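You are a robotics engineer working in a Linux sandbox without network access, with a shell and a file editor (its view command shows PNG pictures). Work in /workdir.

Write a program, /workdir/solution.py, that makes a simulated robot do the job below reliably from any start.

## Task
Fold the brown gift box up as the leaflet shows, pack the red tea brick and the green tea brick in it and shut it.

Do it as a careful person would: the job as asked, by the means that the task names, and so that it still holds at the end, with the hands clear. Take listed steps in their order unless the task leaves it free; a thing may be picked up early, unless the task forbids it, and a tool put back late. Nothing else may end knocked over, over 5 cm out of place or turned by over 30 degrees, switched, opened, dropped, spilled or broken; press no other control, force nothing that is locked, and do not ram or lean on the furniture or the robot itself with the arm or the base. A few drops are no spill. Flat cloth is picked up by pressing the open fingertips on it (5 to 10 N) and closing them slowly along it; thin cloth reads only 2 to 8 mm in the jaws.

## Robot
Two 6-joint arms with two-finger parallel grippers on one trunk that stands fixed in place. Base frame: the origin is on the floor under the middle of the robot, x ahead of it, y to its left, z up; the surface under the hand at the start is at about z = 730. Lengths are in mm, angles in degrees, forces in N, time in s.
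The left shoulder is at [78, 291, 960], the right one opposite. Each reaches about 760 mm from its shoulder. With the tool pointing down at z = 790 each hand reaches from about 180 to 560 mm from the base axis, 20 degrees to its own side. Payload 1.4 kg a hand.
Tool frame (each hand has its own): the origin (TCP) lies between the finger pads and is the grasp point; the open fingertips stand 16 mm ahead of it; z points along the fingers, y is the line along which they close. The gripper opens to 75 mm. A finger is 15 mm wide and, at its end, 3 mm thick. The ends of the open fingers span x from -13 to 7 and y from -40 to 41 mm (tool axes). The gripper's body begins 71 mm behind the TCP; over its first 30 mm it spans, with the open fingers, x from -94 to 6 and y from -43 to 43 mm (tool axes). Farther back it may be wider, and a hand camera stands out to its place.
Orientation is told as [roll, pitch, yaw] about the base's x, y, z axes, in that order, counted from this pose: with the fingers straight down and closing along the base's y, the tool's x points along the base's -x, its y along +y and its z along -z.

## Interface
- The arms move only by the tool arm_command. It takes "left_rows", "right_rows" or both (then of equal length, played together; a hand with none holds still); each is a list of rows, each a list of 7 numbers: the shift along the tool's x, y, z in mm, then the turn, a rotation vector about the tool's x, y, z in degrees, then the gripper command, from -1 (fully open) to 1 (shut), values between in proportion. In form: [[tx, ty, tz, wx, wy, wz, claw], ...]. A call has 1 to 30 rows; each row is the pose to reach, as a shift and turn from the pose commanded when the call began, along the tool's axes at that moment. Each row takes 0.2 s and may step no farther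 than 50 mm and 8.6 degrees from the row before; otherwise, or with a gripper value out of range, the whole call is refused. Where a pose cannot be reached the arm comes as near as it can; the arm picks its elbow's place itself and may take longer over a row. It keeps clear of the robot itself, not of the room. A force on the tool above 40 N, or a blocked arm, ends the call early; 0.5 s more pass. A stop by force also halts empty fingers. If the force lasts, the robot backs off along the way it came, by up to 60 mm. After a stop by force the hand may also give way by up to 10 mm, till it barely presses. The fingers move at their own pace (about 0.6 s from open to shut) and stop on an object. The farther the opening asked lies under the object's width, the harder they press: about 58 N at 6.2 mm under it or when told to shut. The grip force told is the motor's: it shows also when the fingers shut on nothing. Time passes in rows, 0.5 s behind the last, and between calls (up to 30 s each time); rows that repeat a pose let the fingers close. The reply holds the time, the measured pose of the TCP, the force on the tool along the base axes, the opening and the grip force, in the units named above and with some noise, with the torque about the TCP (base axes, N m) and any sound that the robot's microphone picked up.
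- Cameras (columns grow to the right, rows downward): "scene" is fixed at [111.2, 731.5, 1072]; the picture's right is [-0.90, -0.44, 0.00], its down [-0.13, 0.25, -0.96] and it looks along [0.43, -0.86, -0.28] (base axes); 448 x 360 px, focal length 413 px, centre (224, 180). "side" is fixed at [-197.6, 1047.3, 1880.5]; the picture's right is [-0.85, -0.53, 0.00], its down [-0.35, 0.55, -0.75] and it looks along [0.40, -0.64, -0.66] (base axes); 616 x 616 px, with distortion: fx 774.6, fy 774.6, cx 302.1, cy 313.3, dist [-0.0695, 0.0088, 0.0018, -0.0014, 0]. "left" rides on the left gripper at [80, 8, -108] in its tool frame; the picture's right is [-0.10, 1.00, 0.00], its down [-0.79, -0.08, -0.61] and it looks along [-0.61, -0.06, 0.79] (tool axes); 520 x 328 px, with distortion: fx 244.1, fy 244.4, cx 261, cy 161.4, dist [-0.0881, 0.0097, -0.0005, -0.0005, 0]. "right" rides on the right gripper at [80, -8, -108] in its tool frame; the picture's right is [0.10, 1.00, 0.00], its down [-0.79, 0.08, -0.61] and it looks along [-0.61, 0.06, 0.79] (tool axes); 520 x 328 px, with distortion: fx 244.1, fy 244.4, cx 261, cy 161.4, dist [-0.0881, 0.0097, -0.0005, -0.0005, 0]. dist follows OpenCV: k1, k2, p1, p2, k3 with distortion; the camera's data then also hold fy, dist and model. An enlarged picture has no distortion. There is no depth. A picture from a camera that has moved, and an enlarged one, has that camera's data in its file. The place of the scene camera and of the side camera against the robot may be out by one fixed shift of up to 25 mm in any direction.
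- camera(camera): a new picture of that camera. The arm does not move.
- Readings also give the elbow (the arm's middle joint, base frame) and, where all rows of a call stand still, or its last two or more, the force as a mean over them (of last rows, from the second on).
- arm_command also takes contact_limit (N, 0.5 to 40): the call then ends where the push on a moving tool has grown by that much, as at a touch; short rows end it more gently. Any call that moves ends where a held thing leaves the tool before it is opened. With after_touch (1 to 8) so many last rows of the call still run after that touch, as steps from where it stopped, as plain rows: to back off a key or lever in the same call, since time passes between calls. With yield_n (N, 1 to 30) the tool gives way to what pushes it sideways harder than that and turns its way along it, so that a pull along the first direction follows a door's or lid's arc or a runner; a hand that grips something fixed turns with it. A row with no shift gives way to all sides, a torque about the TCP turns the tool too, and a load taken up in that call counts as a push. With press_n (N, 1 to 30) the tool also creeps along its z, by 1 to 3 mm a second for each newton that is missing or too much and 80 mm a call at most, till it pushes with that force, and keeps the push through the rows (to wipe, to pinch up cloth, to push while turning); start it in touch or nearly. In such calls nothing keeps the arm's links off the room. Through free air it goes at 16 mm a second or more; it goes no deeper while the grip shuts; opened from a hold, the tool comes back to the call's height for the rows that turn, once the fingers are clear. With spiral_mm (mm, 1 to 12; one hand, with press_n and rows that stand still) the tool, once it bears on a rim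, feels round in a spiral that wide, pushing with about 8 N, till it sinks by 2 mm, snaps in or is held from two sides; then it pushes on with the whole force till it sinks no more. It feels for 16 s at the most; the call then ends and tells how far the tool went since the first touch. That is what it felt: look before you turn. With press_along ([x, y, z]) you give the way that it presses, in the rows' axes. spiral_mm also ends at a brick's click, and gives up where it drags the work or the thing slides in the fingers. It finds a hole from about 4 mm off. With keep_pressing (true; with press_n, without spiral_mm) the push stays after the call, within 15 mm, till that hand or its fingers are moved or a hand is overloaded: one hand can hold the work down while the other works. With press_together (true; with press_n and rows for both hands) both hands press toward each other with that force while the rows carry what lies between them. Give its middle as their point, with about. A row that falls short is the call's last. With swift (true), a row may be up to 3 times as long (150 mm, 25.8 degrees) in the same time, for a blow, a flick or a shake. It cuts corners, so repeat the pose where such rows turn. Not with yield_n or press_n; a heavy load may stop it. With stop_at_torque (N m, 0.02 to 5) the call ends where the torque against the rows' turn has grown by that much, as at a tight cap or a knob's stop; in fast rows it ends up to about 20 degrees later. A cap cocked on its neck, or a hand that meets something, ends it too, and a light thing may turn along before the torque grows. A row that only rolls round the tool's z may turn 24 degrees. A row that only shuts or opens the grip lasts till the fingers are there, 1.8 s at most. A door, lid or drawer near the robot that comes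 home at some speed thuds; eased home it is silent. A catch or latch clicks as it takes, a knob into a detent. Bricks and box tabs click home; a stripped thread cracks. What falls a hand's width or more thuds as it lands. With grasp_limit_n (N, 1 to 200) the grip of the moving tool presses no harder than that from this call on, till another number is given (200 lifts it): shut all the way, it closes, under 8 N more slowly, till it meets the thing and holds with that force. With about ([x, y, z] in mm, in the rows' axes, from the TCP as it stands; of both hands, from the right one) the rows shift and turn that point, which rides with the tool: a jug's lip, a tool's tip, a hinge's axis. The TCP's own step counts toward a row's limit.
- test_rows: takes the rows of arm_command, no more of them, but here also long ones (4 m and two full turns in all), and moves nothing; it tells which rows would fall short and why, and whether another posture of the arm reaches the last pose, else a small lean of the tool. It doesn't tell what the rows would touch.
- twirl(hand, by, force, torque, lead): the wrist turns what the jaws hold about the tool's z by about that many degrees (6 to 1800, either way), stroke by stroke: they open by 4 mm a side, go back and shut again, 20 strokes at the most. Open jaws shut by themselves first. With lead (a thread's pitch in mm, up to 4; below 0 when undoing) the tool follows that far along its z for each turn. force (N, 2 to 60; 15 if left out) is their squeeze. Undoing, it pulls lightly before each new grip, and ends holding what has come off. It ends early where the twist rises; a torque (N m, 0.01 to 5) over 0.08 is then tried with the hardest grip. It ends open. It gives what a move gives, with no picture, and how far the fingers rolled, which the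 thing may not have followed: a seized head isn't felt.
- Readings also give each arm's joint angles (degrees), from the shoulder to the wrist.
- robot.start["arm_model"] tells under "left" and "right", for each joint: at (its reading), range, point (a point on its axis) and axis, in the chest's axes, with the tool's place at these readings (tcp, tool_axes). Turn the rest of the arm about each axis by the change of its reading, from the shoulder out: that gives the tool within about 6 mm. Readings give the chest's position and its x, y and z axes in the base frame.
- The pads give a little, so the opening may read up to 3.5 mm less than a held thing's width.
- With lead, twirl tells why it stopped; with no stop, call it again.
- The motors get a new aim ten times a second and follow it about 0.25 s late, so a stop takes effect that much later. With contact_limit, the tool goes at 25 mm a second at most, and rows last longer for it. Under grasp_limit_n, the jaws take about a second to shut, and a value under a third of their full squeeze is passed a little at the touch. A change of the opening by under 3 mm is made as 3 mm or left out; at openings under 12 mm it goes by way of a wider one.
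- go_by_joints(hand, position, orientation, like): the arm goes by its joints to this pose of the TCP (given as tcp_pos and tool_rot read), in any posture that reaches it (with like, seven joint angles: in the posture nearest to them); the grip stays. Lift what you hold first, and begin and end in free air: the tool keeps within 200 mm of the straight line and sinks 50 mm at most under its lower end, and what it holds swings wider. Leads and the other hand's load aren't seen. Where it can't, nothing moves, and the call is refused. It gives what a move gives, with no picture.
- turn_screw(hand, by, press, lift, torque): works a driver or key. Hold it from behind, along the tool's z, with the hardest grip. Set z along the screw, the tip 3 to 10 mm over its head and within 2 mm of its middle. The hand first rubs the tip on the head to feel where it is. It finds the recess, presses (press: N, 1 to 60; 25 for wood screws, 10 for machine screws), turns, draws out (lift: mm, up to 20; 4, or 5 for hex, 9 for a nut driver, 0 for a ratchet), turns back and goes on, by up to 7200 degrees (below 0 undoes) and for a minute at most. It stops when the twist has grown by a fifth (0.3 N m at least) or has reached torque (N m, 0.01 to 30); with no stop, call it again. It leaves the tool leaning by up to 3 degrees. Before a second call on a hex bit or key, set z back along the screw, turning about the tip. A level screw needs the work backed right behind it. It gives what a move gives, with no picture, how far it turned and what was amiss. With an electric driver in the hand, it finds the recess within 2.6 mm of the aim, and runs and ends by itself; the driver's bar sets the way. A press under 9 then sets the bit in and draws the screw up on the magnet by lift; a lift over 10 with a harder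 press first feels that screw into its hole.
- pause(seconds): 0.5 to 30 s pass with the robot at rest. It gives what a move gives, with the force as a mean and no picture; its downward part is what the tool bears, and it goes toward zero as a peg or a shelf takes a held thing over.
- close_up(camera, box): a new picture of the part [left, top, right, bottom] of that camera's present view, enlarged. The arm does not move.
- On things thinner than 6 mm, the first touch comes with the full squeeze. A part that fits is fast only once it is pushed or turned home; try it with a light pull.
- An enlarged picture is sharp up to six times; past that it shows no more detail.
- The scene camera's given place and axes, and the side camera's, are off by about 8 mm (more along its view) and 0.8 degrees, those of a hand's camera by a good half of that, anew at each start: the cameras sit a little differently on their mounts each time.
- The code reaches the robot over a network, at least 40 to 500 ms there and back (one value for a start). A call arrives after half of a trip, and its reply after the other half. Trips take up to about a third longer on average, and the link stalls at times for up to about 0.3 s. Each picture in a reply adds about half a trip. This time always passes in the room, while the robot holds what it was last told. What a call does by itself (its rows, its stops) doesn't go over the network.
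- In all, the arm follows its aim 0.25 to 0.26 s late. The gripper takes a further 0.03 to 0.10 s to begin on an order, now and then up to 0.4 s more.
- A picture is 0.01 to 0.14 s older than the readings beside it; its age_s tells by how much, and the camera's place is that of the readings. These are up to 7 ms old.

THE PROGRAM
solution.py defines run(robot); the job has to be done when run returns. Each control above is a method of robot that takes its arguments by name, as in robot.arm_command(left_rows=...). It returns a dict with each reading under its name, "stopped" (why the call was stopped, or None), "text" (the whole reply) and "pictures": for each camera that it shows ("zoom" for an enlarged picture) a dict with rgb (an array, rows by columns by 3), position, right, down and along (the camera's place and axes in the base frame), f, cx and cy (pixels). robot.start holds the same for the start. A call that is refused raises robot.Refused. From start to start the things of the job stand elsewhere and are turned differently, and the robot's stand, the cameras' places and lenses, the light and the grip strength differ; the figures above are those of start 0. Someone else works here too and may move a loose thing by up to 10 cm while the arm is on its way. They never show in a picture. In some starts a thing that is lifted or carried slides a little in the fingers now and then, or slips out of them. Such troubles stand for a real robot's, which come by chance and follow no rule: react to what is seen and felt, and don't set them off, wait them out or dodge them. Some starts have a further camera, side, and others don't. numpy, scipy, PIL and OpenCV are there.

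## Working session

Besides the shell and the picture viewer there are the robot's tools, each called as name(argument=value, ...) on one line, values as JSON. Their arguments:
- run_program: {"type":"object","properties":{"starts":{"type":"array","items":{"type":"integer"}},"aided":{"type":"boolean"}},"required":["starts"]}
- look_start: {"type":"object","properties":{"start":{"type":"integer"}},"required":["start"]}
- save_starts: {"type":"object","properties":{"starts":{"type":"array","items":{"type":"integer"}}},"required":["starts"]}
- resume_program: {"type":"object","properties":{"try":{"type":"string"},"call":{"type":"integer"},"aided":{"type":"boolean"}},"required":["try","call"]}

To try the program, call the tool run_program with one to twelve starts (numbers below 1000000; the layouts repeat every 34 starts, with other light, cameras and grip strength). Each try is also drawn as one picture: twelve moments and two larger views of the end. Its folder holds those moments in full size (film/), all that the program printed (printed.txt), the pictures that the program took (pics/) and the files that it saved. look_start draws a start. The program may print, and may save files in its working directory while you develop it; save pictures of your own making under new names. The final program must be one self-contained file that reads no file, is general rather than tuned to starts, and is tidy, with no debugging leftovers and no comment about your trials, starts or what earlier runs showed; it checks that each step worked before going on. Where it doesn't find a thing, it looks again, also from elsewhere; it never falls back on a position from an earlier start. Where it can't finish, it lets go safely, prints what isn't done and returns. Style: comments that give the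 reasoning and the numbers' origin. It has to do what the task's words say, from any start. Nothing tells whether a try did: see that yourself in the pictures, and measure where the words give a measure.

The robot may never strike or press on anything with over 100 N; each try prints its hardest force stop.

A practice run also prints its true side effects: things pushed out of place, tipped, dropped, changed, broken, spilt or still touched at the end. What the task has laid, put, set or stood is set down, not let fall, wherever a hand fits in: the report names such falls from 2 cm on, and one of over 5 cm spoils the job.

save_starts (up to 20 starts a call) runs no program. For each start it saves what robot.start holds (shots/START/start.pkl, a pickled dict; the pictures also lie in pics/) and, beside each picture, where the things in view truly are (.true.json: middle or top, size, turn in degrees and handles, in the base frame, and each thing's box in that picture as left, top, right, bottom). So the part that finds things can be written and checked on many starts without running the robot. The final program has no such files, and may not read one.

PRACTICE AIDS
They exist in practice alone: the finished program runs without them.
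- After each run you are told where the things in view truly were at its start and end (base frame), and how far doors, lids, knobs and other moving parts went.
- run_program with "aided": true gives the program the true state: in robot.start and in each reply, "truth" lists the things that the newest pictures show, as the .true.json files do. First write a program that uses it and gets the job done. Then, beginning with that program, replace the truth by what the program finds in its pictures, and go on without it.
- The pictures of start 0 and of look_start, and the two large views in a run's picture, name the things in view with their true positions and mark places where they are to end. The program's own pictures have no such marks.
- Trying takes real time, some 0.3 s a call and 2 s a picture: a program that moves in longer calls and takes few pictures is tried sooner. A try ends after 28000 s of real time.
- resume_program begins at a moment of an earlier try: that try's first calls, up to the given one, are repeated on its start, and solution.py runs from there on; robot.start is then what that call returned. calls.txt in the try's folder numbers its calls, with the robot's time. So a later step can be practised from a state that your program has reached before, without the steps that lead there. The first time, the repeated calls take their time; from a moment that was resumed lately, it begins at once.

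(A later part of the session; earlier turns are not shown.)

```bash
cd /workdir; cat src/d_rig.py src/e_plan.py
```

```text
# ---------------------------------------------------------------- moving and looking
PLATFORM = (vec(-200, -400, 865), vec(165, 400, 925))  # the slab that carries the arms
REST = {hand: tool_at((290, 430 * SIGN[hand], 880), rot(Z, 15 * SIGN[hand]) @ DOWN) for hand in HANDS}
OPEN = 75.0
PATIENCE = 1500  # s; about twice what the job takes


class Stuck(Exception):
    """The job cannot go on."""


def room_gap(balls, far):
    """Least gap of each posture to the robot's platform and to the leaflet, which leans back from x = far."""
    platform = np.linalg.norm(np.maximum(np.maximum(PLATFORM[0] - balls, balls - PLATFORM[1]), 0), axis=-1)
    leaflet = (far - balls[..., 0]) * cos(20) + (balls[..., 2] - TABLE) * sin(20)
    return (np.minimum(platform, leaflet) - RADII).min(-1)


class Rig:
    """The robot, moved by true poses: the tracker's error estimates are taken out of each command."""

    def __init__(self, robot):
        self.robot, self.reply, self.world = robot, robot.start, Tracker()
        self.command = {hand: self.read(hand) for hand in HANDS}
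        self.opening = {hand: self.width(hand) for hand in HANDS}
        self.wanted, self.looked_from = dict(self.command), dict(self.command)
        self.mount = {hand: np.eye(4) for hand in HANDS}
        self.tint, self.near, self.far, self.clicks, self.done = {}, 200.0, 620.0, 0, []
        self.deadline = robot.start['time'] + PATIENCE

    def read(self, hand):
        turn = Rotation.from_euler('xyz', self.reply[hand + '_tool_rot'], degrees=True).as_matrix()
        return pose(turn @ DOWN, self.reply[hand + '_tcp_pos'])

    def true(self, hand, M=None):
        M = self.read(hand) if M is None else M
        R, d = self.world.error(hand)
        return pose(R @ M[:3, :3], M[:3, 3] + d)

    def told(self, hand, M):
        R, d = self.world.error(hand)
        return pose(R.T @ M[:3, :3], M[:3, 3] - d)

    def aim(self, hand):
        return self.true(hand, self.command[hand])

    def width(self, hand):
        return self.reply[hand + '_gripper_width']

    def force(self, hand):
        return vec(*self.reply.get(hand + '_mean force', self.reply[hand + '_ft_force']))

    def balls(self, hand):
        return arm_balls(hand, self.true(hand), self.width(hand))[1]

    def play(self, hand, path, loose=False, **options):
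        """Plays a list of (pose to command, opening). Returns False if the arm was stopped.

        With `loose` the hand holds nothing, so it goes on where the robot thinks that it has lost something.
        """
        other = OTHER[hand]
        while path:
            part = {hand: path[:30]}
            if self.wanted[other] is not self.command[other]:  # a stop has taken the other hand's press away
                part[other] = [(between(self.command[other], self.wanted[other], min(1, (i + 1) / 4)),
                                self.opening[other]) for i in range(max(4, len(part[hand])))]
                part[hand] += part[hand][-1:] * (4 - len(part[hand]))
            rows = {arm + '_rows': [self._row(arm, *step) for step in steps] for arm, steps in part.items()}
            self.note(self.robot.arm_command(**rows, **options))
            why = str(self.reply['stopped'] or '') + self.reply['text']
            if self.reply['stopped'] or 'out of reach' in why:
                row = re.search(r'stopped in row (\d+)', why)
                done = min(int(row.group(1)) if row else 1, len(path))
                self.command = {arm: self.read(arm) for arm in HANDS}
                self.wanted[hand], self.opening[hand] = self.command[hand], path[done - 1][1]
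                if not (loose and 'left the tool' in why):
                    return False
                ahead = path[min(done, len(path) - 1)]
                path = [(between(self.command[hand], ahead[0], 0.5), ahead[1]), ahead] + path[done + 1:]
            else:
                self.command[hand], self.opening[hand] = part[hand][-1]
                self.command[other], self.wanted[hand] = self.wanted[other], self.command[hand]
                path = path[30:]
        return True

    def _row(self, hand, M, opening):
        M = inv(self.command[hand]) @ M
        claw = float(np.clip(1 - 2 * opening / OPEN, -1, 1))
        return [*M[:3, 3].tolist(), *np.degrees(rotvec(M[:3, :3])).tolist(), claw]

    def note(self, reply):
        self.reply = reply
        if reply['time'] > self.deadline:
            self.deadline = np.inf  # what follows is only the letting go
            raise Stuck('the job has taken far too long')
        self.clicks += sum(line.count('click') for line in reply['text'].split('\n') if line.startswith('heard'))

    def wait(self, seconds):
        self.note(self.robot.pause(seconds=seconds))

    def go(self, hand, *way, step=25, turn=6, hold=1, **options):
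        """Straight moves through true poses, each alone or paired with a jaw opening; step and turn per row."""
        here, opening, path = self.command[hand], self.opening[hand], []
        for goal in way:
            goal, opening = goal if isinstance(goal, tuple) else (goal, opening)
            goal = self.told(hand, goal)
            count = max(np.linalg.norm(goal[:3, 3] - here[:3, 3]) / step,
                        np.degrees(np.linalg.norm(rotvec(here[:3, :3].T @ goal[:3, :3]))) / turn, 1)
            path += [(between(here, goal, t), opening) for t in np.linspace(0, 1, int(np.ceil(count)) + 1)[1:]]
            here = goal
        return self.play(hand, path + path[-1:] * hold, **options)

    def grip(self, hand, opening, limit=200, rows=4):
        return self.go(hand, (self.aim(hand), opening), hold=rows, grasp_limit_n=limit)

    def settle(self, hand, M, offset=(0, 0, 0)):
        """Friction leaves the arm short of its aim. Makes that up and returns the offset that it took."""
        offset = vec(*offset)
        for _ in range(2):
            short = M[:3, 3] - self.true(hand)[:3, 3]
            if np.linalg.norm(short) < 0.8:
                break
            offset = np.clip(offset + 0.8 * short, -12, 12)
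            self.go(hand, shifted(M, offset), step=4)
        return offset

    def _route(self, hand, goal, clear):
        """A way by the joints, with the shoulder lifting the arm over what stands on the table."""
        start, end = solve_arm(hand, self.command[hand])[0], solve_arm(hand, goal)[0]
        t = np.linspace(0, 1, 61)
        onward, arch = np.clip((t - 0.1) / 0.8, 0, 1), np.clip(np.minimum(t, 1 - t) / 0.2, 0, 1)
        other, card, best = self.balls(OTHER[hand]), cKDTree(self.world.rim()[0]), None
        for lift in range(0, 36, 5):
            joints = start + np.outer(onward, end - start) - np.outer(arch, vec(0, lift, 0, 0, 0, 0))
            poses = np.array([forward(hand, q)[0] for q in joints])
            balls = arm_balls(hand, poses, OPEN)[1]
            height = (balls[..., 2] - RADII).min(-1) - TABLE
            floor = np.minimum(clear, np.interp(t, (0, 0.2, 0.8, 1), (height[0] - 2, clear, clear, height[-1] - 2)))
            gaps = np.min([room_gap(balls, self.far), gap_between(balls, other), (card.query(balls)[0] - RADII).min(-1)], 0)
            margin = min((height - floor).min(), (gaps - min(15, gaps[0] - 2, gaps[-1] - 2)).min())
            if best is None or margin > best[0]:
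                best = margin, poses
            if margin >= 0:
                break
        return best

    def travel(self, hand, M, opening=None, clear=60):
        """Takes the hand through free air to M, `clear` mm above the table on the way."""
        opening = self.opening[hand] if opening is None else opening
        goal = self.told(hand, M)
        margin, poses = self._route(hand, goal, clear)
        log('  route', hand, round(margin)) if margin < 0 else 0
        path, last = [], self.command[hand]
        for this, ahead in zip(poses, poses[1:]):
            turn = np.degrees(np.linalg.norm(rotvec(last[:3, :3].T @ ahead[:3, :3])))
            if turn > 8.3 or np.linalg.norm(ahead[:3, 3] - last[:3, 3]) > 40:
                path.append(this)
                last = this
        way = [(self.true(hand, this), opening) for this in path] + [(M, opening)]
        return self.go(hand, *way, step=45, turn=8.4, hold=2)

    def rest(self, hand):
        if np.linalg.norm(self.command[hand][:3, 3] - REST[hand][:3, 3]) > 40:
            self.travel(hand, REST[hand], OPEN)

    def picture(self, viewer):
        picture = Picture(self.robot.camera(camera=viewer)['pictures'][viewer], viewer)
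        if viewer in HANDS:
            tool, before = self.read(viewer), self.looked_from[viewer]
            picture.place, picture.pivot = picture.place @ self.mount[viewer], tool[:3, 3]
            picture.hide_fingers(tool, self.width(viewer))
            # The hand's error changes with its posture, by some mm and a degree or two at most.
            mm = np.linalg.norm(tool[:3, 3] - before[:3, 3])
            deg = np.degrees(np.linalg.norm(rotvec(before[:3, :3].T @ tool[:3, :3])))
            self.world.loosen(Tracker.VIEWER[viewer], min(0.5 + mm / 80 + deg / 25, 4), min(0.2 + deg / 60, 1.5))
            self.looked_from[viewer] = tool
        for hand in HANDS:
            if hand != viewer:
                picture.hide_balls(self.world.camera(picture), self.balls(hand))
        if viewer not in self.tint:
            self.tint[viewer] = picture.table_tint()
        picture.sort_colours(self.tint[viewer])
        return picture

    def calibrate(self, hand):
        """Finds how the hand's camera sits on its mount, from the fingertips that it sees. Returns a score."""
        picture = Picture(self.robot.close_up(camera=hand, box=[150, 70, 370, 209])['pictures']['zoom'], hand)
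        tool, score = fit_fingertips(picture, self.read(hand), self.width(hand))
        return inv(picture.place) @ self.read(hand) @ inv(tool), score

    def look(self, viewer, **unsure):
        """Brings the tracker up to date from one picture. `unsure` creases are tried over a range first."""
        picture, world = self.picture(viewer), self.world
        before = world.x.copy(), world.P.copy()
        met = world.fit(picture)
        for name, (low, high) in unsure.items():
            choices = np.arange(low, high + 1, 4.0)
            costs = world.scan(picture, name, choices) + abs(choices - world.angle(name)) / 4
            if abs(choices[costs.argmin()] - world.angle(name)) > 8:
                world.x, world.P = before[0].copy(), before[1].copy()
                world.expect(name, choices[costs.argmin()], 5)
                before = world.x.copy(), world.P.copy()
                met = world.fit(picture)
        return met


# ---------------------------------------------------------------- choosing how to stand
GOOD, ENOUGH = 7, 4  # margins for choosing a new place for the box, and for leaving it where it lies


class Stance:
    """One way to do a piece of work: its settings, and the tool poses (box frame) that it passes."""

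    def __init__(self, poses, width, cost=0.0, **settings):
        self.poses, self.width, self.cost = np.array(poses), width, cost
        self.__dict__.update(settings)


def margins(hand, stance, boxes, far):
    """For each box pose, how far the stance keeps from joint limits (degrees) and from the room (mm)."""
    slack, balls = arm_balls(hand, boxes[:, None] @ stance.poses, stance.width)
    return np.minimum(np.minimum(slack, room_gap(balls, far) / 2).min(1), 15) - stance.cost, balls


def choose(work, box, far):
    """The best (margin, hand, stance, stance of the holding hand) for the box where it lies."""
    def ranked(stances, hand):
        found = [(*margins(hand, stance, box[None], far), stance) for stance in stances]
        return sorted(((m[0], hand, stance, balls[0]) for m, balls, stance in found), key=lambda f: -f[0])

    workers = sorted(sum((ranked(work.stances, hand) for hand in work.hands), []), key=lambda f: -f[0])
    if not work.holds:
        return (*workers[0][:3], None)
    holders, best = {hand: ranked(work.holds, hand) for hand in HANDS}, (-999, *workers[0][1:3], work.holds[0])
    for margin, hand, stance, balls in workers:
        for held, _, hold, hold_balls in holders[OTHER[hand]]:
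            if min(margin, held) <= max(best[0], -5):
                break
            both = min(margin, held, gap_between(balls, hold_balls).min() / 2 - stance.cost - hold.cost)
            if both > best[0]:
                best = both, hand, stance, hold
    return best


def stations(rig):
    """Box poses on a grid at which the box, as folded now, keeps within the room that the blank had."""
    boxes = np.array([planar(x, y, turn, TABLE) for x in np.arange(rig.near + 50, 580, 20)
                      for y in range(-200, 201, 40) for turn in range(0, 360, 15)])
    P = box_corners(rig.world.angles()) @ np.swapaxes(boxes[:, :3, :3], 1, 2) + boxes[:, None, :3, 3]
    return boxes[(P[..., 0].max(1) < rig.far - 12) & (P[..., 0].min(1) > rig.near - 70) & (abs(P[..., 1]).max(1) < 345)]


def on_table(work, boxes, near):
    return ((work.needs_table @ np.swapaxes(boxes[..., :3, :3], -1, -2))[..., 0].min(-1) + boxes[..., 0, 3]) > near - 18


def promise(work, boxes, rig):
    """Like choose's margin for many box poses at once, but without the gap between the two arms."""
    def best(hand, stances, among):
        found = np.full(len(boxes), -99.0)
        for stance in stances:
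            slack = solve_arm(hand, boxes[among, None] @ stance.poses)[1].min(1)
            better = np.flatnonzero(among)[np.minimum(slack, 15) - stance.cost > np.maximum(found[among], 0)]
            found[better] = np.maximum(found[better], margins(hand, stance, boxes[better], rig.far)[0])
        return found

    each = {hand: best(hand, work.stances, on_table(work, boxes, rig.near)) for hand in work.hands}
    if work.holds:
        each = {hand: np.minimum(found, best(OTHER[hand], work.holds[::2], found > 0)) for hand, found in each.items()}
    return np.max(list(each.values()), 0)


def best_station(rig, steps):
    """The place for the box at which the arms can do most of the next steps, each a list of works."""
    boxes, here = stations(rig), rig.world.box()
    turn = abs(wrap(np.degrees(np.arctan2(boxes[:, 1, 0], boxes[:, 0, 0])) - heading(here)))
    score = -turn / 60 - np.linalg.norm(boxes[:, :2, 3] - here[:2, 3], axis=1) / 200
    going = np.ones(len(boxes), bool)
    for index, step in enumerate(steps):
        found = np.full((len(step), len(boxes)), -99.0)
        found[:, going] = [promise(work, boxes[going], rig) for work in step]
        if index == 0:
            score += np.minimum(found.max(0), GOOD + 4) * 4
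        score += np.where(found > GOOD, np.minimum(found, GOOD + 5), 0).sum(0)
        going &= (found > GOOD).all(0)
    best = None
    for index in np.argsort(-score)[:25]:
        margin = max(choose(work, boxes[index], rig.far)[0] for work in steps[0] if on_table(work, boxes[index], rig.near)
                     or len(steps[0]) == 1 or work is steps[0][0])
        if best is None or margin > best[0]:
            best = margin, boxes[index]
        if margin > GOOD:
            break
    return best[1]


def way_to(rig, goal):
    """Box poses from where it lies to goal, turning about its middle and keeping off the leaflet."""
    here, corners = rig.world.box(), box_corners(rig.world.angles())
    middle = pose(p=(corners.min(0) + corners.max(0)) / 2 * (1, 1, 0))
    way = [between(here @ middle, goal @ middle, t) @ inv(middle) for t in np.linspace(0, 1, 21)]
    limit = max(rig.far - 12, carry(here, corners)[:, 0].max())
    return np.array([shifted(box, -X * max(0, carry(box, corners)[:, 0].max() - limit)) for box in way])
```

```bash
cd /workdir; sed -n 1,330p src/f_work.py
```

```text
# ---------------------------------------------------------------- the pieces of work
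class Crease:
    """Tool poses about a crease. Its frame has y inward and z up; a positive roll leans the hand inward."""

    def __init__(self, frame, flip, lean):
        self.frame, self.flip, self.lean = frame, flip, lean

    def tool(self, y, z, roll, inner=0.0):
        """The pose (box frame) with the point `inner` mm inward of the fingertips' middle at (y, z)."""
        axes = rot(X, -roll) @ rot(Y, self.lean) @ rot(Z, 90 - 90 * self.flip) @ DOWN
        return self.frame @ tool_at((0, y, z), axes, self.flip * inner)

    def where(self, tool, inner=0.0):
        """(y, z) of that point for a tool pose in the box frame."""
        return carry(inv(self.frame) @ tool, (0, self.flip * inner, TIP))[1:]


def on_panel(angle, reach, off=0.0):
    """(y, z) of a point `reach` out from the crease and `off` to the inside of the panel's middle plane."""
    return vec(-reach * cos(angle) + off * sin(angle), CARD / 2 + reach * sin(angle) + off * cos(angle))


def clear_of_walls(M, front):
    """Whether the shut fingers at M (box frame) keep off the sides, and off the front wall if that stands."""
    P = carry(M, np.concatenate([np.linspace(tip, root, 30) for tip, root in (
        ((6.5, y, TIP), (6.5, 5 * y, -40)) for y in (3, -3))] + [np.linspace((-6, 0, TIP), (-80, 0, -60), 40)]))
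    P = P[P[:, 2] < 50]
    return not ((abs(P[:, 1]) > 72) & (abs(P[:, 0]) < 125)).any() and not (front and (P[:, 0] < -50).any())


def holding_stances(point, away, front=False):
    """Ways to stand shut fingertips on the base at `point`, upright or leaning toward `away` (degrees)."""
    tilts = [(0, 0)] + [(lean, away + turn) for lean in (15, 28) for turn in (-50, 0, 50)]
    poses = [(lean, tool_at((*point, CARD), rot(rot(Z, way) @ Y, lean) @ rot(Z, yaw) @ DOWN))
             for lean, way in tilts for yaw in range(0, 360, 45)]
    return [Stance([M, shifted(M, 50 * Z)], 0, lean / 10) for lean, M in poses if clear_of_walls(M, front)]


class Work:
    """A piece of work for one hand. If it has `holds`, the other hand presses the base down meanwhile."""
    hands, holds = HANDS, ()
    needs_table = np.zeros((1, 3))  # box points that must lie over the table

    def start(self, rig, hand, stance, hold):
        self.rig, self.world, self.hand, self.stance, self.hold = rig, rig.world, hand, stance, hold

    def placed(self, M, push=(0, 0, 0)):
        """A box-frame pose in the base frame, commanded past it so far that the tips push so (box frame, N)."""
        box = self.world.box()
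        return loaded(self.hand, box @ M, box[:3, :3] @ push)

    def tool(self):
        return inv(self.world.box()) @ self.rig.true(self.hand)

    def go(self, *way, **options):
        return self.rig.go(self.hand, *way, **options)

    def touch(self, tool):
        """Lowers the hand in steps to where the box-frame pose `tool` should touch. Returns how much higher it does."""
        self.go(self.placed(shifted(tool, 8 * Z)), step=10)
        offset, free = self.rig.settle(self.hand, self.placed(shifted(tool, 8 * Z))) * (1, 1, 0), self.rig.force(self.hand)[2]
        for height in (0, -3, -6, -9):
            self.go(shifted(self.placed(tool), offset + height * Z), step=3)
            if self.rig.force(self.hand)[2] > max(free, 0) + 3:
                break
        log('touch', height, f1(offset), f1(self.tool()[:3, 3] - tool[:3, 3]), f0(self.rig.force(self.hand)))
        return self.tool()[2, 3] - tool[2, 3]

    def hold_down(self, press):
        rig, hand = self.rig, OTHER[self.hand]
        down, above = self.hold.poses
        rig.travel(hand, self.world.box() @ above, 0)
        rig.look(hand)
        down = self.world.box() @ down
        rig.go(hand, shifted(down, 8 * Z), step=12, hold=0)
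        rig.go(hand, loaded(hand, down, -0.7 * press * Z), step=3, hold=2)
        for _ in range(3):
            missing = press - rig.force(hand)[2]
            if missing < 4:
                break
            rig.go(hand, shifted(rig.aim(hand), -min(missing / 2.5, 5) * Z), step=3, hold=2)
        st('hold')

    def let_up(self):
        hand = OTHER[self.hand]
        self.rig.go(hand, self.world.box() @ self.hold.poses[1], step=12)


class Panel(Work):
    """Stands up a panel that lies flat on the table, with one hand: pinch, bite, and squeeze past upright."""
    BITE = 55
    inside, roll = 6, 37  # of the pinch

    def __init__(self, name, frames, length, overfold=0, enough=0):
        self.name, self.length, self.overfold, self.enough = name, length, overfold, enough
        self.needs_table = np.array([carry(frame, (0, -length - 15, 0)) for frame in frames])
        creases = [Crease(frame, flip, lean) for frame in frames for flip in (1, -1) for lean in (0, -8, 8, -15, 15)]
        self.stances = [Stance(self.passes(c), 45, abs(c.lean) / 3, crease=c) for c in creases]

    def passes(self, crease):
        return [crease.tool(5, 0, self.roll, 22), crease.tool(-self.length, 5, self.BITE - 90),
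                crease.tool(-self.length - 10, 45, self.BITE - 90), crease.tool(14, 22, 34), crease.tool(0, 70, 0)]

    def land(self, inside, roll, width):
        """Sets the inner fingertip down `inside` the crease. Returns the height that it reads there."""
        return CARD + self.touch(self.stance.crease.tool(inside, CARD, roll, width / 2)) - 0.5

    def pinch(self):
        """Clamps the panel between its crease and its cut edge and rolls the hand about the crease.

        Both fingertips must bear at first: the inner on the card, the outer on the table, 2.8 mm lower.
        Returns whether the panel stayed between them.
        """
        rig, crease, length, inside, press, level = self.rig, self.stance.crease, self.length, self.inside, 27, -2
        span = inside + length

        def at(roll, width, force, above=0, y=inside):
            return self.placed(crease.tool(y, floor + above, roll, width / 2), -force * Z)

        rig.travel(self.hand, self.placed(crease.tool(inside, 45, level, span / 2 + 3)), span + 6)
        rig.look(self.hand)
        floor = self.land(inside + 2, level, span + 6)
        self.go(at(level, span + 6, 0.6 * press, y=inside + 2), (at(level, span, press), span), step=2.5)
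        # As the panel rises, the inner fingertip slides up to the crease and the jaws follow.
        rolls = np.linspace(self.roll / 8, self.roll, 8)
        rolled = [at(roll, np.interp(roll, (10, 25), (span - 2, min(span - 2, length - 4.7 * (inside > 4)))), press) for roll in rolls]
        clamped = at(level, span, press)
        self.go((clamped, 0), clamped, clamped, *rolled[:5], turn=2.4, hold=0, grasp_limit_n=12.5)
        held = rig.width(self.hand) > length - 9
        st('rolled', f1(crease.where(self.tool(), rig.width(self.hand) / 2)))
        if held:
            self.go(*rolled[5:], turn=1.6, hold=8)
            held = rig.width(self.hand) > length - 9
            st('pinch top', f1(crease.where(self.tool(), rig.width(self.hand) / 2)))
            self.go((at(self.roll, span + 6, press / 2), span + 6), hold=2, grasp_limit_n=200)
        self.go((at(10, span + 12, 0, 6), span + 12), at(0, span + 12, 0, 35), grasp_limit_n=200)
        self.world.expect(self.name, 20 if held else 5, 4)
        self.world.loosen(Tracker.BOX, 2, 0.5)
        st('pinched', held)
        return held

    def lower_pad(self, point, width, roll=BITE - 90):
        return self.placed(self.stance.crease.tool(*point, roll, -width / 2))

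    def feel_table(self, width):
        """Touches the table outside the raised edge with the lower finger. Returns the height that it reads."""
        # The finger's back touches 1.5 mm under its pad's end.
        return vec(0, self.touch(self.stance.crease.tool(-self.length - 12, 1.5, self.BITE - 90, -width / 2)))

    def bite(self, to=124):
        """Slips the lower pad under the raised edge, shuts, and swings the panel up about its crease."""
        rig, crease, length, width = self.rig, self.stance.crease, self.length, 22
        along, across = on_panel(self.BITE, 1) - on_panel(self.BITE, 0), on_panel(self.BITE, 0, 1) - on_panel(0, 0)
        rig.travel(self.hand, self.lower_pad((-length - 12, 30), width), width, clear=25)
        rig.look(self.hand)
        edge, lift = on_panel(self.world.angle(self.name), length), self.feel_table(width)
        depth = min(16, (edge[1] - 4.4) / along[1])
        before, under = edge + 5 * along - width / 2 * across + lift, edge - 1.2 * across - depth * along + lift
        before[1] = max(before[1], under[1] + 1)
        self.go(self.lower_pad(before + (-2, 5), width), self.lower_pad(before, width), step=5)
        offset = rig.settle(self.hand, self.lower_pad(before, width))
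        self.go(shifted(self.lower_pad(under + (1.5, 0), width), offset), step=3, hold=2)
        st('under', f1(under), f1(crease.where(self.tool(), -width / 2)), f1(offset))
        rig.grip(self.hand, 0, 45, rows=3)
        st('bit')

        def swung(angle):
            return self.placed(crease.tool(*(on_panel(angle, length - depth) + lift), angle - 90))

        self.go(swung(self.BITE), *map(swung, np.linspace(self.BITE, to, 10)), step=4, turn=4, hold=12)
        st('swung')
        flat = 1.2 < rig.width(self.hand) < 2.4  # wider, the pads had only the edge between them, at a slant
        self.go(*map(swung, np.linspace(to, 75, 5)), turn=6, hold=0)
        self.go((swung(75), 30), hold=2, grasp_limit_n=200)
        self.go(self.placed(crease.tool(*on_panel(75, length + 25), -15)))
        self.world.expect(self.name, (0.54 if flat else 0.42) * to, 8)
        self.world.loosen(Tracker.BOX, 5, 2)
        st('bitten')
        return flat

    def squeeze(self, overfold):
        """With the inner fingertip standing on the card, the outer one folds the panel far past upright."""
        rig, crease, length, press = self.rig, self.stance.crease, self.length, 27
        rig.travel(self.hand, self.placed(crease.tool(length + 10, length + 14, 3, OPEN / 2)), OPEN, clear=45)
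        rig.look(self.hand)
        first = self.world.angle(self.name)
        inside = min(OPEN - 10 - length * cos(min(first, 90)), length + 20)  # the outer finger clears the edge by 10
        self.go(self.placed(crease.tool(inside, length + 8, 3, OPEN / 2)), hold=0)
        floor = self.land(inside, 3, OPEN)

        def at(angle, force=press):
            y, z = on_panel(angle, length - 9, -2) - (inside, 4)  # a leaning finger stands on its back corner
            roll = min(np.degrees(np.arctan2(z, -y)), np.interp(angle, (75, 120), (3, 28)))
            width = (inside * sin(angle) + 2.6 * cos(angle) + 2) / sin(angle - roll)
            push = crease.frame[:3, :3] @ vec(0, force / 9, -force)  # the inward part spares the inner tip's friction
            return self.placed(crease.tool(inside, floor, roll, width / 2), push), width

        self.go(self.placed(crease.tool(inside, floor, 3, OPEN / 2), -0.85 * press * Z), step=3)
        self.go(*map(at, np.linspace(70, overfold, 16)), step=3, turn=2.5, hold=2)
        st('over', f'in{inside:.0f} w{at(overfold)[1]:.0f}', f1(crease.where(self.tool(), rig.width(self.hand) / 2) - (0, floor)))
        rig.wait(10)
        st('held')
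        self.go(*[at(angle, 12) for angle in (130, 115, 100, 85)], (at(70, 3)[0], OPEN), step=5, turn=5, hold=0, loose=True)
        self.go(self.placed(crease.tool(inside, length + 20, 3, OPEN / 2)), step=15)
        self.world.expect(self.name, 0.58 * overfold, 6)
        self.world.loosen(Tracker.BOX, 3, 1)
        st('squeezed')

    def do(self):
        for _ in range(8):
            angle = self.world.angle(self.name)
            if angle > self.enough:
                return
            if self.length * sin(min(angle, 90)) < 6:
                self.pinch()
            elif angle < 56:
                self.bite()
            else:
                self.squeeze(self.overfold)
            self.rig.look(self.hand)
        raise Stuck(f'the {self.name} does not stay up')


def side_work(side):
    s = SIGN[side]
    return Panel(side + ' side', [planar(x, 81.5 * s, 90 + 90 * s) for x in (0, -40, 40)], 39.4, 151, 81)


def wing_work(side):
    s = SIGN[side]
    return Panel(side + ' lid wing', [planar(178, 77 * s, 90 + 90 * s)], 31.3, 165, 86)


def flap_work():
    return Panel('lid flap', [planar(228.3, 0, 90)], 30.7, 168, 92)


class Ear(Work):
    """Grips an ear by its faces and twists it round its crease. A push would only bend the side inward."""

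    def __init__(self, side, end):
        s, e = SIGN[side], 1 if end == 'back' else -1
        self.FAR = 148 if end == 'back' else 140
        self.name, self.side = f'{side} {end} ear', side + ' side'
        self.corner, self.out, self.inward = vec(63.2 * e, 81.5 * s, 0), e * X, -s * Y
        self.holds = holding_stances((190, -40 * s), -25 * s) + holding_stances((0, -33 * s), -90 * s, end == 'back')
        passes = (0, 60), (0, 17), (50, 17), (100, 17), (self.FAR, 17), (90, 60)
        self.stances = [Stance([self.at(angle, fin, lean, z) for angle, z in passes], 20, abs(lean) / 4 + (fin < 0),
                               grasp=(fin, lean)) for fin, lean in ((1, 0), (1, -10), (1, 10), (-1, -5), (-1, -14))]

    def at(self, angle, fin, lean, z):
        """The tool pose on the ear at `angle`; fin is 1 if the fingers' fin points away from the crease."""
        way = cos(angle) * self.out + sin(angle) * self.inward
        axes = np.c_[-fin * way, np.cross(Z, fin * way), -Z] @ rot(Y, lean)
        return tool_at(self.corner + (30 if fin > 0 else 39) * way + z * Z, axes)

    def do(self):
        rig, world = self.rig, self.world

        def at(angle, z=17):
            return self.placed(self.at(angle, *self.stance.grasp, z))

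        self.hold_down(26)
        first = world.angle(self.name) / 2
        rig.travel(self.hand, at(first, 60), 54)
        rig.look(self.hand)
        self.go(at(first), step=12)
        rig.grip(self.hand, 0, 50)
        st('ear start')
        self.go(*map(at, np.linspace(first, self.FAR, 22)), turn=8, hold=3)
        st('ear far', f1(self.tool()[:3, 3] - (inv(world.box()) @ at(self.FAR))[:3, 3]))
        snap(self.hand)
        rig.wait(5)
        self.go(*map(at, np.linspace(self.FAR, 80, 9)), turn=8.2, hold=0)
        self.go((at(80), 24), hold=2, grasp_limit_n=200)
        self.go(at(80, 60), step=15)
        world.expect(self.name, 80, 6)
        world.loosen(Tracker.BOX, 3, 1.5)
        self.let_up()
        st('ear done')


FRONT = planar(-66.6, 0, -90)


class FrontEdge(Panel):
    """Pinches the inner wall's edge off the table, so that a finger gets under it."""
    inside, roll = 2, 36  # the inner fingertip stands on the narrow wall top

    def __init__(self):
        super().__init__('inner wall', [planar(-112.3, 0, -90)], 37.4)
        for stance in self.stances:  # the finger's fin must pass between the ears
            stance.crease.frame = stance.crease.frame @ planar(-15 * stance.crease.flip, 0, 0)

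    def passes(self, crease):
        return [crease.tool(5, 0, self.roll, 22), crease.tool(5, 0, 0, 22), crease.tool(0, 70, 0)]

    def do(self):
        for _ in range(4):
            self.pinch()
            self.rig.look(self.hand)
            if self.world.angle(self.name) > 6:
                return
        raise Stuck('the inner wall does not come off the table')


class FrontUp(Panel):
    """Ploughs under the raised edge, lifts the front wall, and creases the fold at its top.

    Rolled over uncreased, that fold gives too late: the inner wall ends too high for its slots.
    """

    def __init__(self):
        super().__init__('front wall', [FRONT], 83.1)
        for stance in self.stances:
            stance.crease.frame = stance.crease.frame @ planar(-12 * stance.crease.flip, 0, 0)
        self.holds = holding_stances((35, 25), 0) + holding_stances((35, -25), 0)

    def passes(self, crease):
        return [crease.tool(y, z, self.BITE - 90, -18) for y, z in ((-95, 3), (-95, 30), (-35, 55))] + [
            crease.tool(-39, 3, 20), crease.tool(-32, 80, 0)]

    def do(self):
        rig, world, crease, width = self.rig, self.world, self.stance.crease, 22
        self.hold_down(22)
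        rig.travel(self.hand, self.lower_pad((-95, 30), 36), 36, clear=25)
        rig.look(self.hand)
        lift = self.feel_table(36)
```

```bash
cd /workdir; sed -n 331,604p src/f_work.py
```

```text
        def under(angle, reach, width=36, force=0):
            tool = crease.tool(*(on_panel(angle, reach, -1.4) + lift + (0, 1.4)), self.BITE - 90, -width / 2)
            return self.placed(tool, force * X), width

        def upon(angle, roll, force):
            push = crease.frame[:3, :3] @ vec(0, -sin(angle) / 2, -cos(angle)) * force
            return self.placed(crease.tool(*(on_panel(angle, 26, 1.4) + lift), roll, width / 2), push), width

        def clamped(roll, force=12):
            return self.placed(crease.tool(-38, CARD + lift[1], roll), -force * Z)

        self.go(under(0.5, 92), under(0.5, 74), under(8, 68), step=4, hold=0)
        st('ploughed')
        self.go(*[under(angle, 64, force=angle / 16) for angle in np.linspace(16, 72, 6)], step=8, hold=5)
        st('raised')
        self.go(under(55, 60, 28), under(50, 26, width), step=7, hold=0)
        st('deep')
        self.go(upon(35, -20, 3), upon(17, -8, 10), upon(0, 0, 18), step=4, turn=3, hold=2)
        st('bent', f1(crease.where(self.tool(), rig.width(self.hand) / 2) - lift))
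        snap(self.hand)
        self.go((clamped(0), 0), hold=4, grasp_limit_n=45)
        st('clamped', f1(crease.where(self.tool()) - lift))
        self.go(clamped(20), turn=4, hold=15)
        st('creased', f1(crease.where(self.tool()) - lift))
        snap(self.hand)
        self.go(clamped(-12, 4), hold=0)
        self.go((clamped(-12, 4), 36), hold=1, grasp_limit_n=200)
        self.go(*[self.placed(crease.tool(*tip)) for tip in ((-34, 25, -5), (-30, 80, 0))], step=12)
        for name, angle in (('front wall', 30), ('wall top', 58), ('inner wall', 10)):
            world.expect(name, angle, 8)
        rig.look(self.hand)
        self.let_up()
        st('front up')


class FrontRoll(Work):
    """Stands the front wall up with the outer finger and rolls the inner wall down with the inner one."""
    name = 'tabs'
    LEAN, WIDE = -42, 64

    def __init__(self):
        creases = [Crease(FRONT, flip, lean) for flip in (1, -1) for lean in (0, -10, 10, -20, 20)]
        self.stances = [Stance([self.behind(c, 10, 20), self.behind(c, 90)] + [self.at(c, 100)[0], c.tool(4, 3, 0)],
                               45, abs(c.lean) / 4, crease=c) for c in creases]
        self.holds = holding_stances((45, 30), 0) + holding_stances((45, -30), 0)

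    def behind(self, crease, angle, back=0):
        """The pose with the outer finger behind the top of the front wall."""
        tip = on_panel(angle, 31, -1.4) if angle > 90 + self.LEAN else (
            on_panel(angle, 39, -1.4) + 8 * vec(-sin(self.LEAN), -cos(self.LEAN)))
        return crease.tool(tip[0] - back, max(tip[1], 2.5), self.LEAN, -self.WIDE / 2)

    @staticmethod
    def at(crease, turn):
        """Pose and opening with the inner wall turned so far from straight up, the front wall upright."""
        top = min(turn - 12, 88)
        y, z = (vec(0, 40.4) + 6.7 * vec(sin(top), cos(top)) + np.interp(turn, (90, 135), (25, 30)) * vec(sin(turn), cos(turn))
                + CARD / 2 * vec(-cos(turn), sin(turn)))
        roll = np.interp(turn, (62, 90, 135), (-42, -27, -6))
        width = (y + CARD / 2) / cos(roll)
        return crease.tool(y, z, roll, width / 2), width

    def do(self):
        rig, world, crease, stop = self.rig, self.world, self.stance.crease, 15

        def outer():
            return crease.where(self.tool(), -rig.width(self.hand) / 2)

        def behind(angle, force):
            return self.placed(shifted(self.behind(crease, angle), felt), force * X)

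        def at(turn):
            M, width = self.at(crease, turn)
            force = np.interp(turn, (62, 95, 150), (stop - 2, 8, 6)), 0, -np.interp(turn, (62, 95, 180), (0, 6, 3))
            return self.placed(shifted(M, felt), force), width

        self.hold_down(22)
        rig.travel(self.hand, self.placed(crease.tool(-58, 60, self.LEAN, -self.WIDE / 2)), self.WIDE)
        rig.look(self.hand)
        felt = self.touch(crease.tool(-54, 2, self.LEAN, -self.WIDE / 2)) * Z
        first = world.angle('front wall')
        self.go(*[behind(angle, stop * angle / 90) for angle in np.linspace(first, 90, 9)], step=6, hold=4)
        st('stood', stop, f1(outer()), f1(felt))
        snap(self.hand)
        self.go(at(62), hold=2)
        st('ready', f1(crease.where(self.tool(), rig.width(self.hand) / 2)), f1(outer()))
        for first in (65, 105):
            self.go(*map(at, np.linspace(first, first + 30, 6)), step=4, turn=3, hold=0, loose=True)
            st(f'turn{first + 30}', f1(crease.where(self.tool(), rig.width(self.hand) / 2)), f1(outer()))

        def down(width, force):
            return self.placed(shifted(crease.tool(-1.4, CARD, 0, -width / 2), felt), (6, 0, -force))

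        self.go((down(30, 8), 30), step=3, hold=2, loose=True)
        st('down', f1(crease.where(self.tool(), rig.width(self.hand) / 2)), f1(outer()))
        snap(self.hand)
        self.go(down(30, 3), (down(26, 3), 0), down(9, 3), step=2.5, hold=5, grasp_limit_n=50)
        st('squeezed', f1(outer()))
        snap(self.hand)
        self.go((self.placed(crease.tool(3, 10, 0)), 40), hold=2, loose=True, grasp_limit_n=200)
        st('opened')
        self.go(self.placed(crease.tool(3, 60, 0)), step=15, loose=True)
        for name, angle in (('front wall', 90), ('wall top', 80), ('inner wall', 100)):
            world.expect(name, angle, 3)
        rig.look(self.hand)
        for y in (4.5, 7, 2):  # the wall top lies between -1.4 and 8.1
            if rig.clicks >= 2 or world.angle('front wall') < 80:
                break
            top = crease.tool(y, 42, 0)
            self.go((self.placed(shifted(top, 12 * Z)), 0))
            top = shifted(top, self.touch(top) * Z)
            self.go(self.placed(top, -24 * Z), step=2.5, hold=3)
            st('pressed')
            self.go(self.placed(shifted(top, 20 * Z)), step=10)
        self.let_up()
        st('rolled')
        if world.angle('front wall') < 80:
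            raise Stuck('the front wall does not lock')


BACK = planar(66.7, 0, 90)


class Lid(Work):
    """What raising the back wall and shutting the lid have in common: a push on the lid's outer face."""
    creases = [Crease(BACK, flip, lean) for flip in (1, -1) for lean in (0, -10, 10, -20, 20)]
    wall, turn = 0, 0  # the back wall's angle at rest, and the lid's against the table

    def point(self, turn, reach, off=0.0):
        """(y, z) of a point `reach` along the lid, which has turned so far from lying flat.

        The back wall has the longer lever, so it stands upright when the lid is 20 degrees past that.
        """
        wall = np.interp(turn, (self.turn, max(110, self.turn + 50)), (self.wall, 90))
        return on_panel(wall, 39) + on_panel(turn, reach, off) - on_panel(0, 0)

    def behind(self, crease, turn, back=0.0):
        """The pose with the shut fingers behind the lid's end."""
        if turn < 65:  # the lid's end rides on the finger's back, which thickens by 0.17 mm for each mm
            end = self.point(turn, 122.6, -1.4)
            under = np.clip((end[1] - 7) / sin(55), 0, 30)
            tip = end + under * vec(cos(55), -sin(55)) - (2.5 + 0.17 * under) * vec(sin(55), cos(55))
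        else:
            tip = self.point(turn, np.interp(turn, (120, 170), (92, 106)), -np.interp(turn, (65, 180), (4.5, 1.4)))
        return crease.tool(tip[0] - back, max(tip[1], 4), np.interp(turn, (100, 180), (-35, -10)))

    def pushing(self, turn):
        """2 N near the lid's end make the crease's moment."""
        return self.placed(self.behind(self.stance.crease, turn), 2 * vec(-sin(turn), 0, cos(turn)))

    def get_behind(self):
        self.wall = self.world.angle('back wall')
        self.turn = self.wall + self.world.angle('lid')
        self.rig.travel(self.hand, self.placed(shifted(self.behind(self.stance.crease, self.turn, 45), 25 * Z)), 0, clear=25)
        self.rig.look(self.hand)
        self.go(self.placed(self.behind(self.stance.crease, self.turn, 25)), step=12)


class BackUp(Lid):
    """Lifts the lid by its flap, gets a finger under it, and pushes till the back wall stands."""
    name = 'back wall'

    def __init__(self):
        self.stances = [Stance([self.on_flap(c, 0), self.on_flap(c, 42), self.behind(c, 12, 45), self.behind(c, 55),
                                self.behind(c, 112)], 20, abs(c.lean) / 4, crease=c) for c in self.creases]
        self.holds = holding_stances((-10, 25), 180, True) + holding_stances((-10, -25), 180, True)

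    def on_flap(self, crease, turn, up=14):
        """The hand rolls less than the lid turns; the flap's crease takes 25 degrees back without harm."""
        roll = 10 + 0.48 * turn
        return crease.tool(*(self.point(turn, 122.6) + up * vec(sin(roll), cos(roll))), roll)

    def do(self):
        rig, world, crease = self.rig, self.world, self.stance.crease
        self.hold_down(15)
        rig.travel(self.hand, self.placed(self.on_flap(crease, 0, 55)), 40)
        rig.look(self.hand)
        self.go(self.placed(self.on_flap(crease, 0)), step=12)
        rig.grip(self.hand, 0, 45)
        st('flap')
        self.go(*[self.placed(self.on_flap(crease, turn), 1.5 * Z) for turn in np.linspace(5, 42, 8)], step=12, hold=10)
        st('lifted')
        self.go(*[self.placed(self.on_flap(crease, turn)) for turn in (32, 22, 14)], hold=0)
        self.go((rig.aim(self.hand), 40), hold=2, grasp_limit_n=200)
        self.go(self.placed(self.on_flap(crease, 14, 60)))
        world.expect('back wall', 12, 6)
        rig.look(self.hand)
        st('let go')
        self.get_behind()
        for low, high in ((self.turn, 40), (45, 70), (75, 114)):
            self.go(*map(self.pushing, np.linspace(low, high, 6)), step=14, hold=2)
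            st(f'stands{high}')
        snap(self.hand)
        self.go(*map(self.pushing, np.linspace(112, 55, 8)), self.placed(self.behind(crease, 55, 40)), hold=0)
        world.expect('back wall', 54, 6)
        world.expect('lid', 3, 3)
        rig.look(self.hand)
        self.let_up()
        st('back up')


class Shut(Lid):
    """Pushes the lid shut. The other hand holds the box down by its front wall till the push does so itself."""
    name = 'lid'

    def __init__(self):
        self.stances = [Stance([self.behind(c, 55, 45), self.behind(c, 95), self.behind(c, 128)], 0, abs(c.lean) / 4,
                               crease=c) for c in self.creases]
        # Leaning outward, the fingertips' ends and fins make a shallow V that meets the narrow wall top.
        self.holds = [Stance([M, shifted(M, vec(-25, 0, 45))], 0) for M in (
            tool_at((-64, y, 44), rot(Y, -lean) @ rot(Z, yaw) @ DOWN)
            for y in (0, -40, 40) for lean in (22, 30) for yaw in (0, 180, -40, 40, 140, 220))]

    def do(self):
        rig, world = self.rig, self.world
        self.hold_down(10)
        self.get_behind()
        self.go(*map(self.pushing, np.linspace(self.turn, 128, 12)), step=14)
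        st('leaning')
        self.let_up()
        rig.rest(OTHER[self.hand])
        for turns in ((132, 156), (158, 166), (168, 174), (176, 184)):
            self.go(*map(self.pushing, np.linspace(*turns, 6)), step=8)
            st(f'shut{turns[1]}')
            snap(self.hand)
            snap('scene')
        self.go(shifted(rig.aim(self.hand), -4 * Z), step=2, hold=10)
        st('pressed')
        self.go(shifted(rig.aim(self.hand), 70 * Z), step=8)
        rig.look(self.hand)
        st('shut')


class Handle(Work):
    """Slides the box over the table by one of its standing sides."""

    def __init__(self, sides):
        self.stances = []
        for side, x, flip, lean in itertools.product(sides, (0, -20, 20), (1, -1), (0, -15, 15)):
            crease = Crease(planar(x, 81.5 * SIGN[side], 90 + 90 * SIGN[side]), flip, lean)
            grasp = crease.tool(-1, 18, -3)
            fin = carry(grasp, np.linspace((-6, 0, TIP), (-51.5, 0, -33), 20))
            if abs(fin[fin[:, 2] < 46, 0]).max() < 48:  # clear of the ears
                self.stances.append(Stance([grasp, crease.tool(-3, 70, -3)], 30, abs(lean) / 5))

    def plan(self, way, far):
        """The hand and stance that take the box farthest along the way, and that part of the way."""
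        def rated(hand, stance):
            margin = np.minimum.accumulate(margins(hand, stance, way, far)[0])
            count = (margin > ENOUGH).sum()
            return count, margin[max(count - 1, 0)], hand, stance

        count, _, hand, stance = max(itertools.starmap(rated, itertools.product(HANDS, self.stances)), key=lambda r: r[:2])
        return hand, stance, way[:count]

    def do(self, way):
        rig, world = self.rig, self.world
        grasp, above = self.stance.poses
        rig.travel(self.hand, self.placed(above), 36)
        rig.look(self.hand)
        self.go(self.placed(grasp), step=12)
        rig.grip(self.hand, 0, 45)
        st('handle')
        held = inv(world.box()) @ rig.true(self.hand)
        self.go(*[box @ grasp for box in way], step=14, turn=4, hold=2)
        st('slid')
        box = rig.true(self.hand) @ inv(held)
        world.x[Tracker.BOX] = *box[:2, 3], heading(box)
        world.loosen(Tracker.BOX, 5, 2)
        rig.grip(self.hand, 30, rows=2)
        self.go(self.placed(above), step=15)
        rig.look(self.hand)
        st('moved')
```

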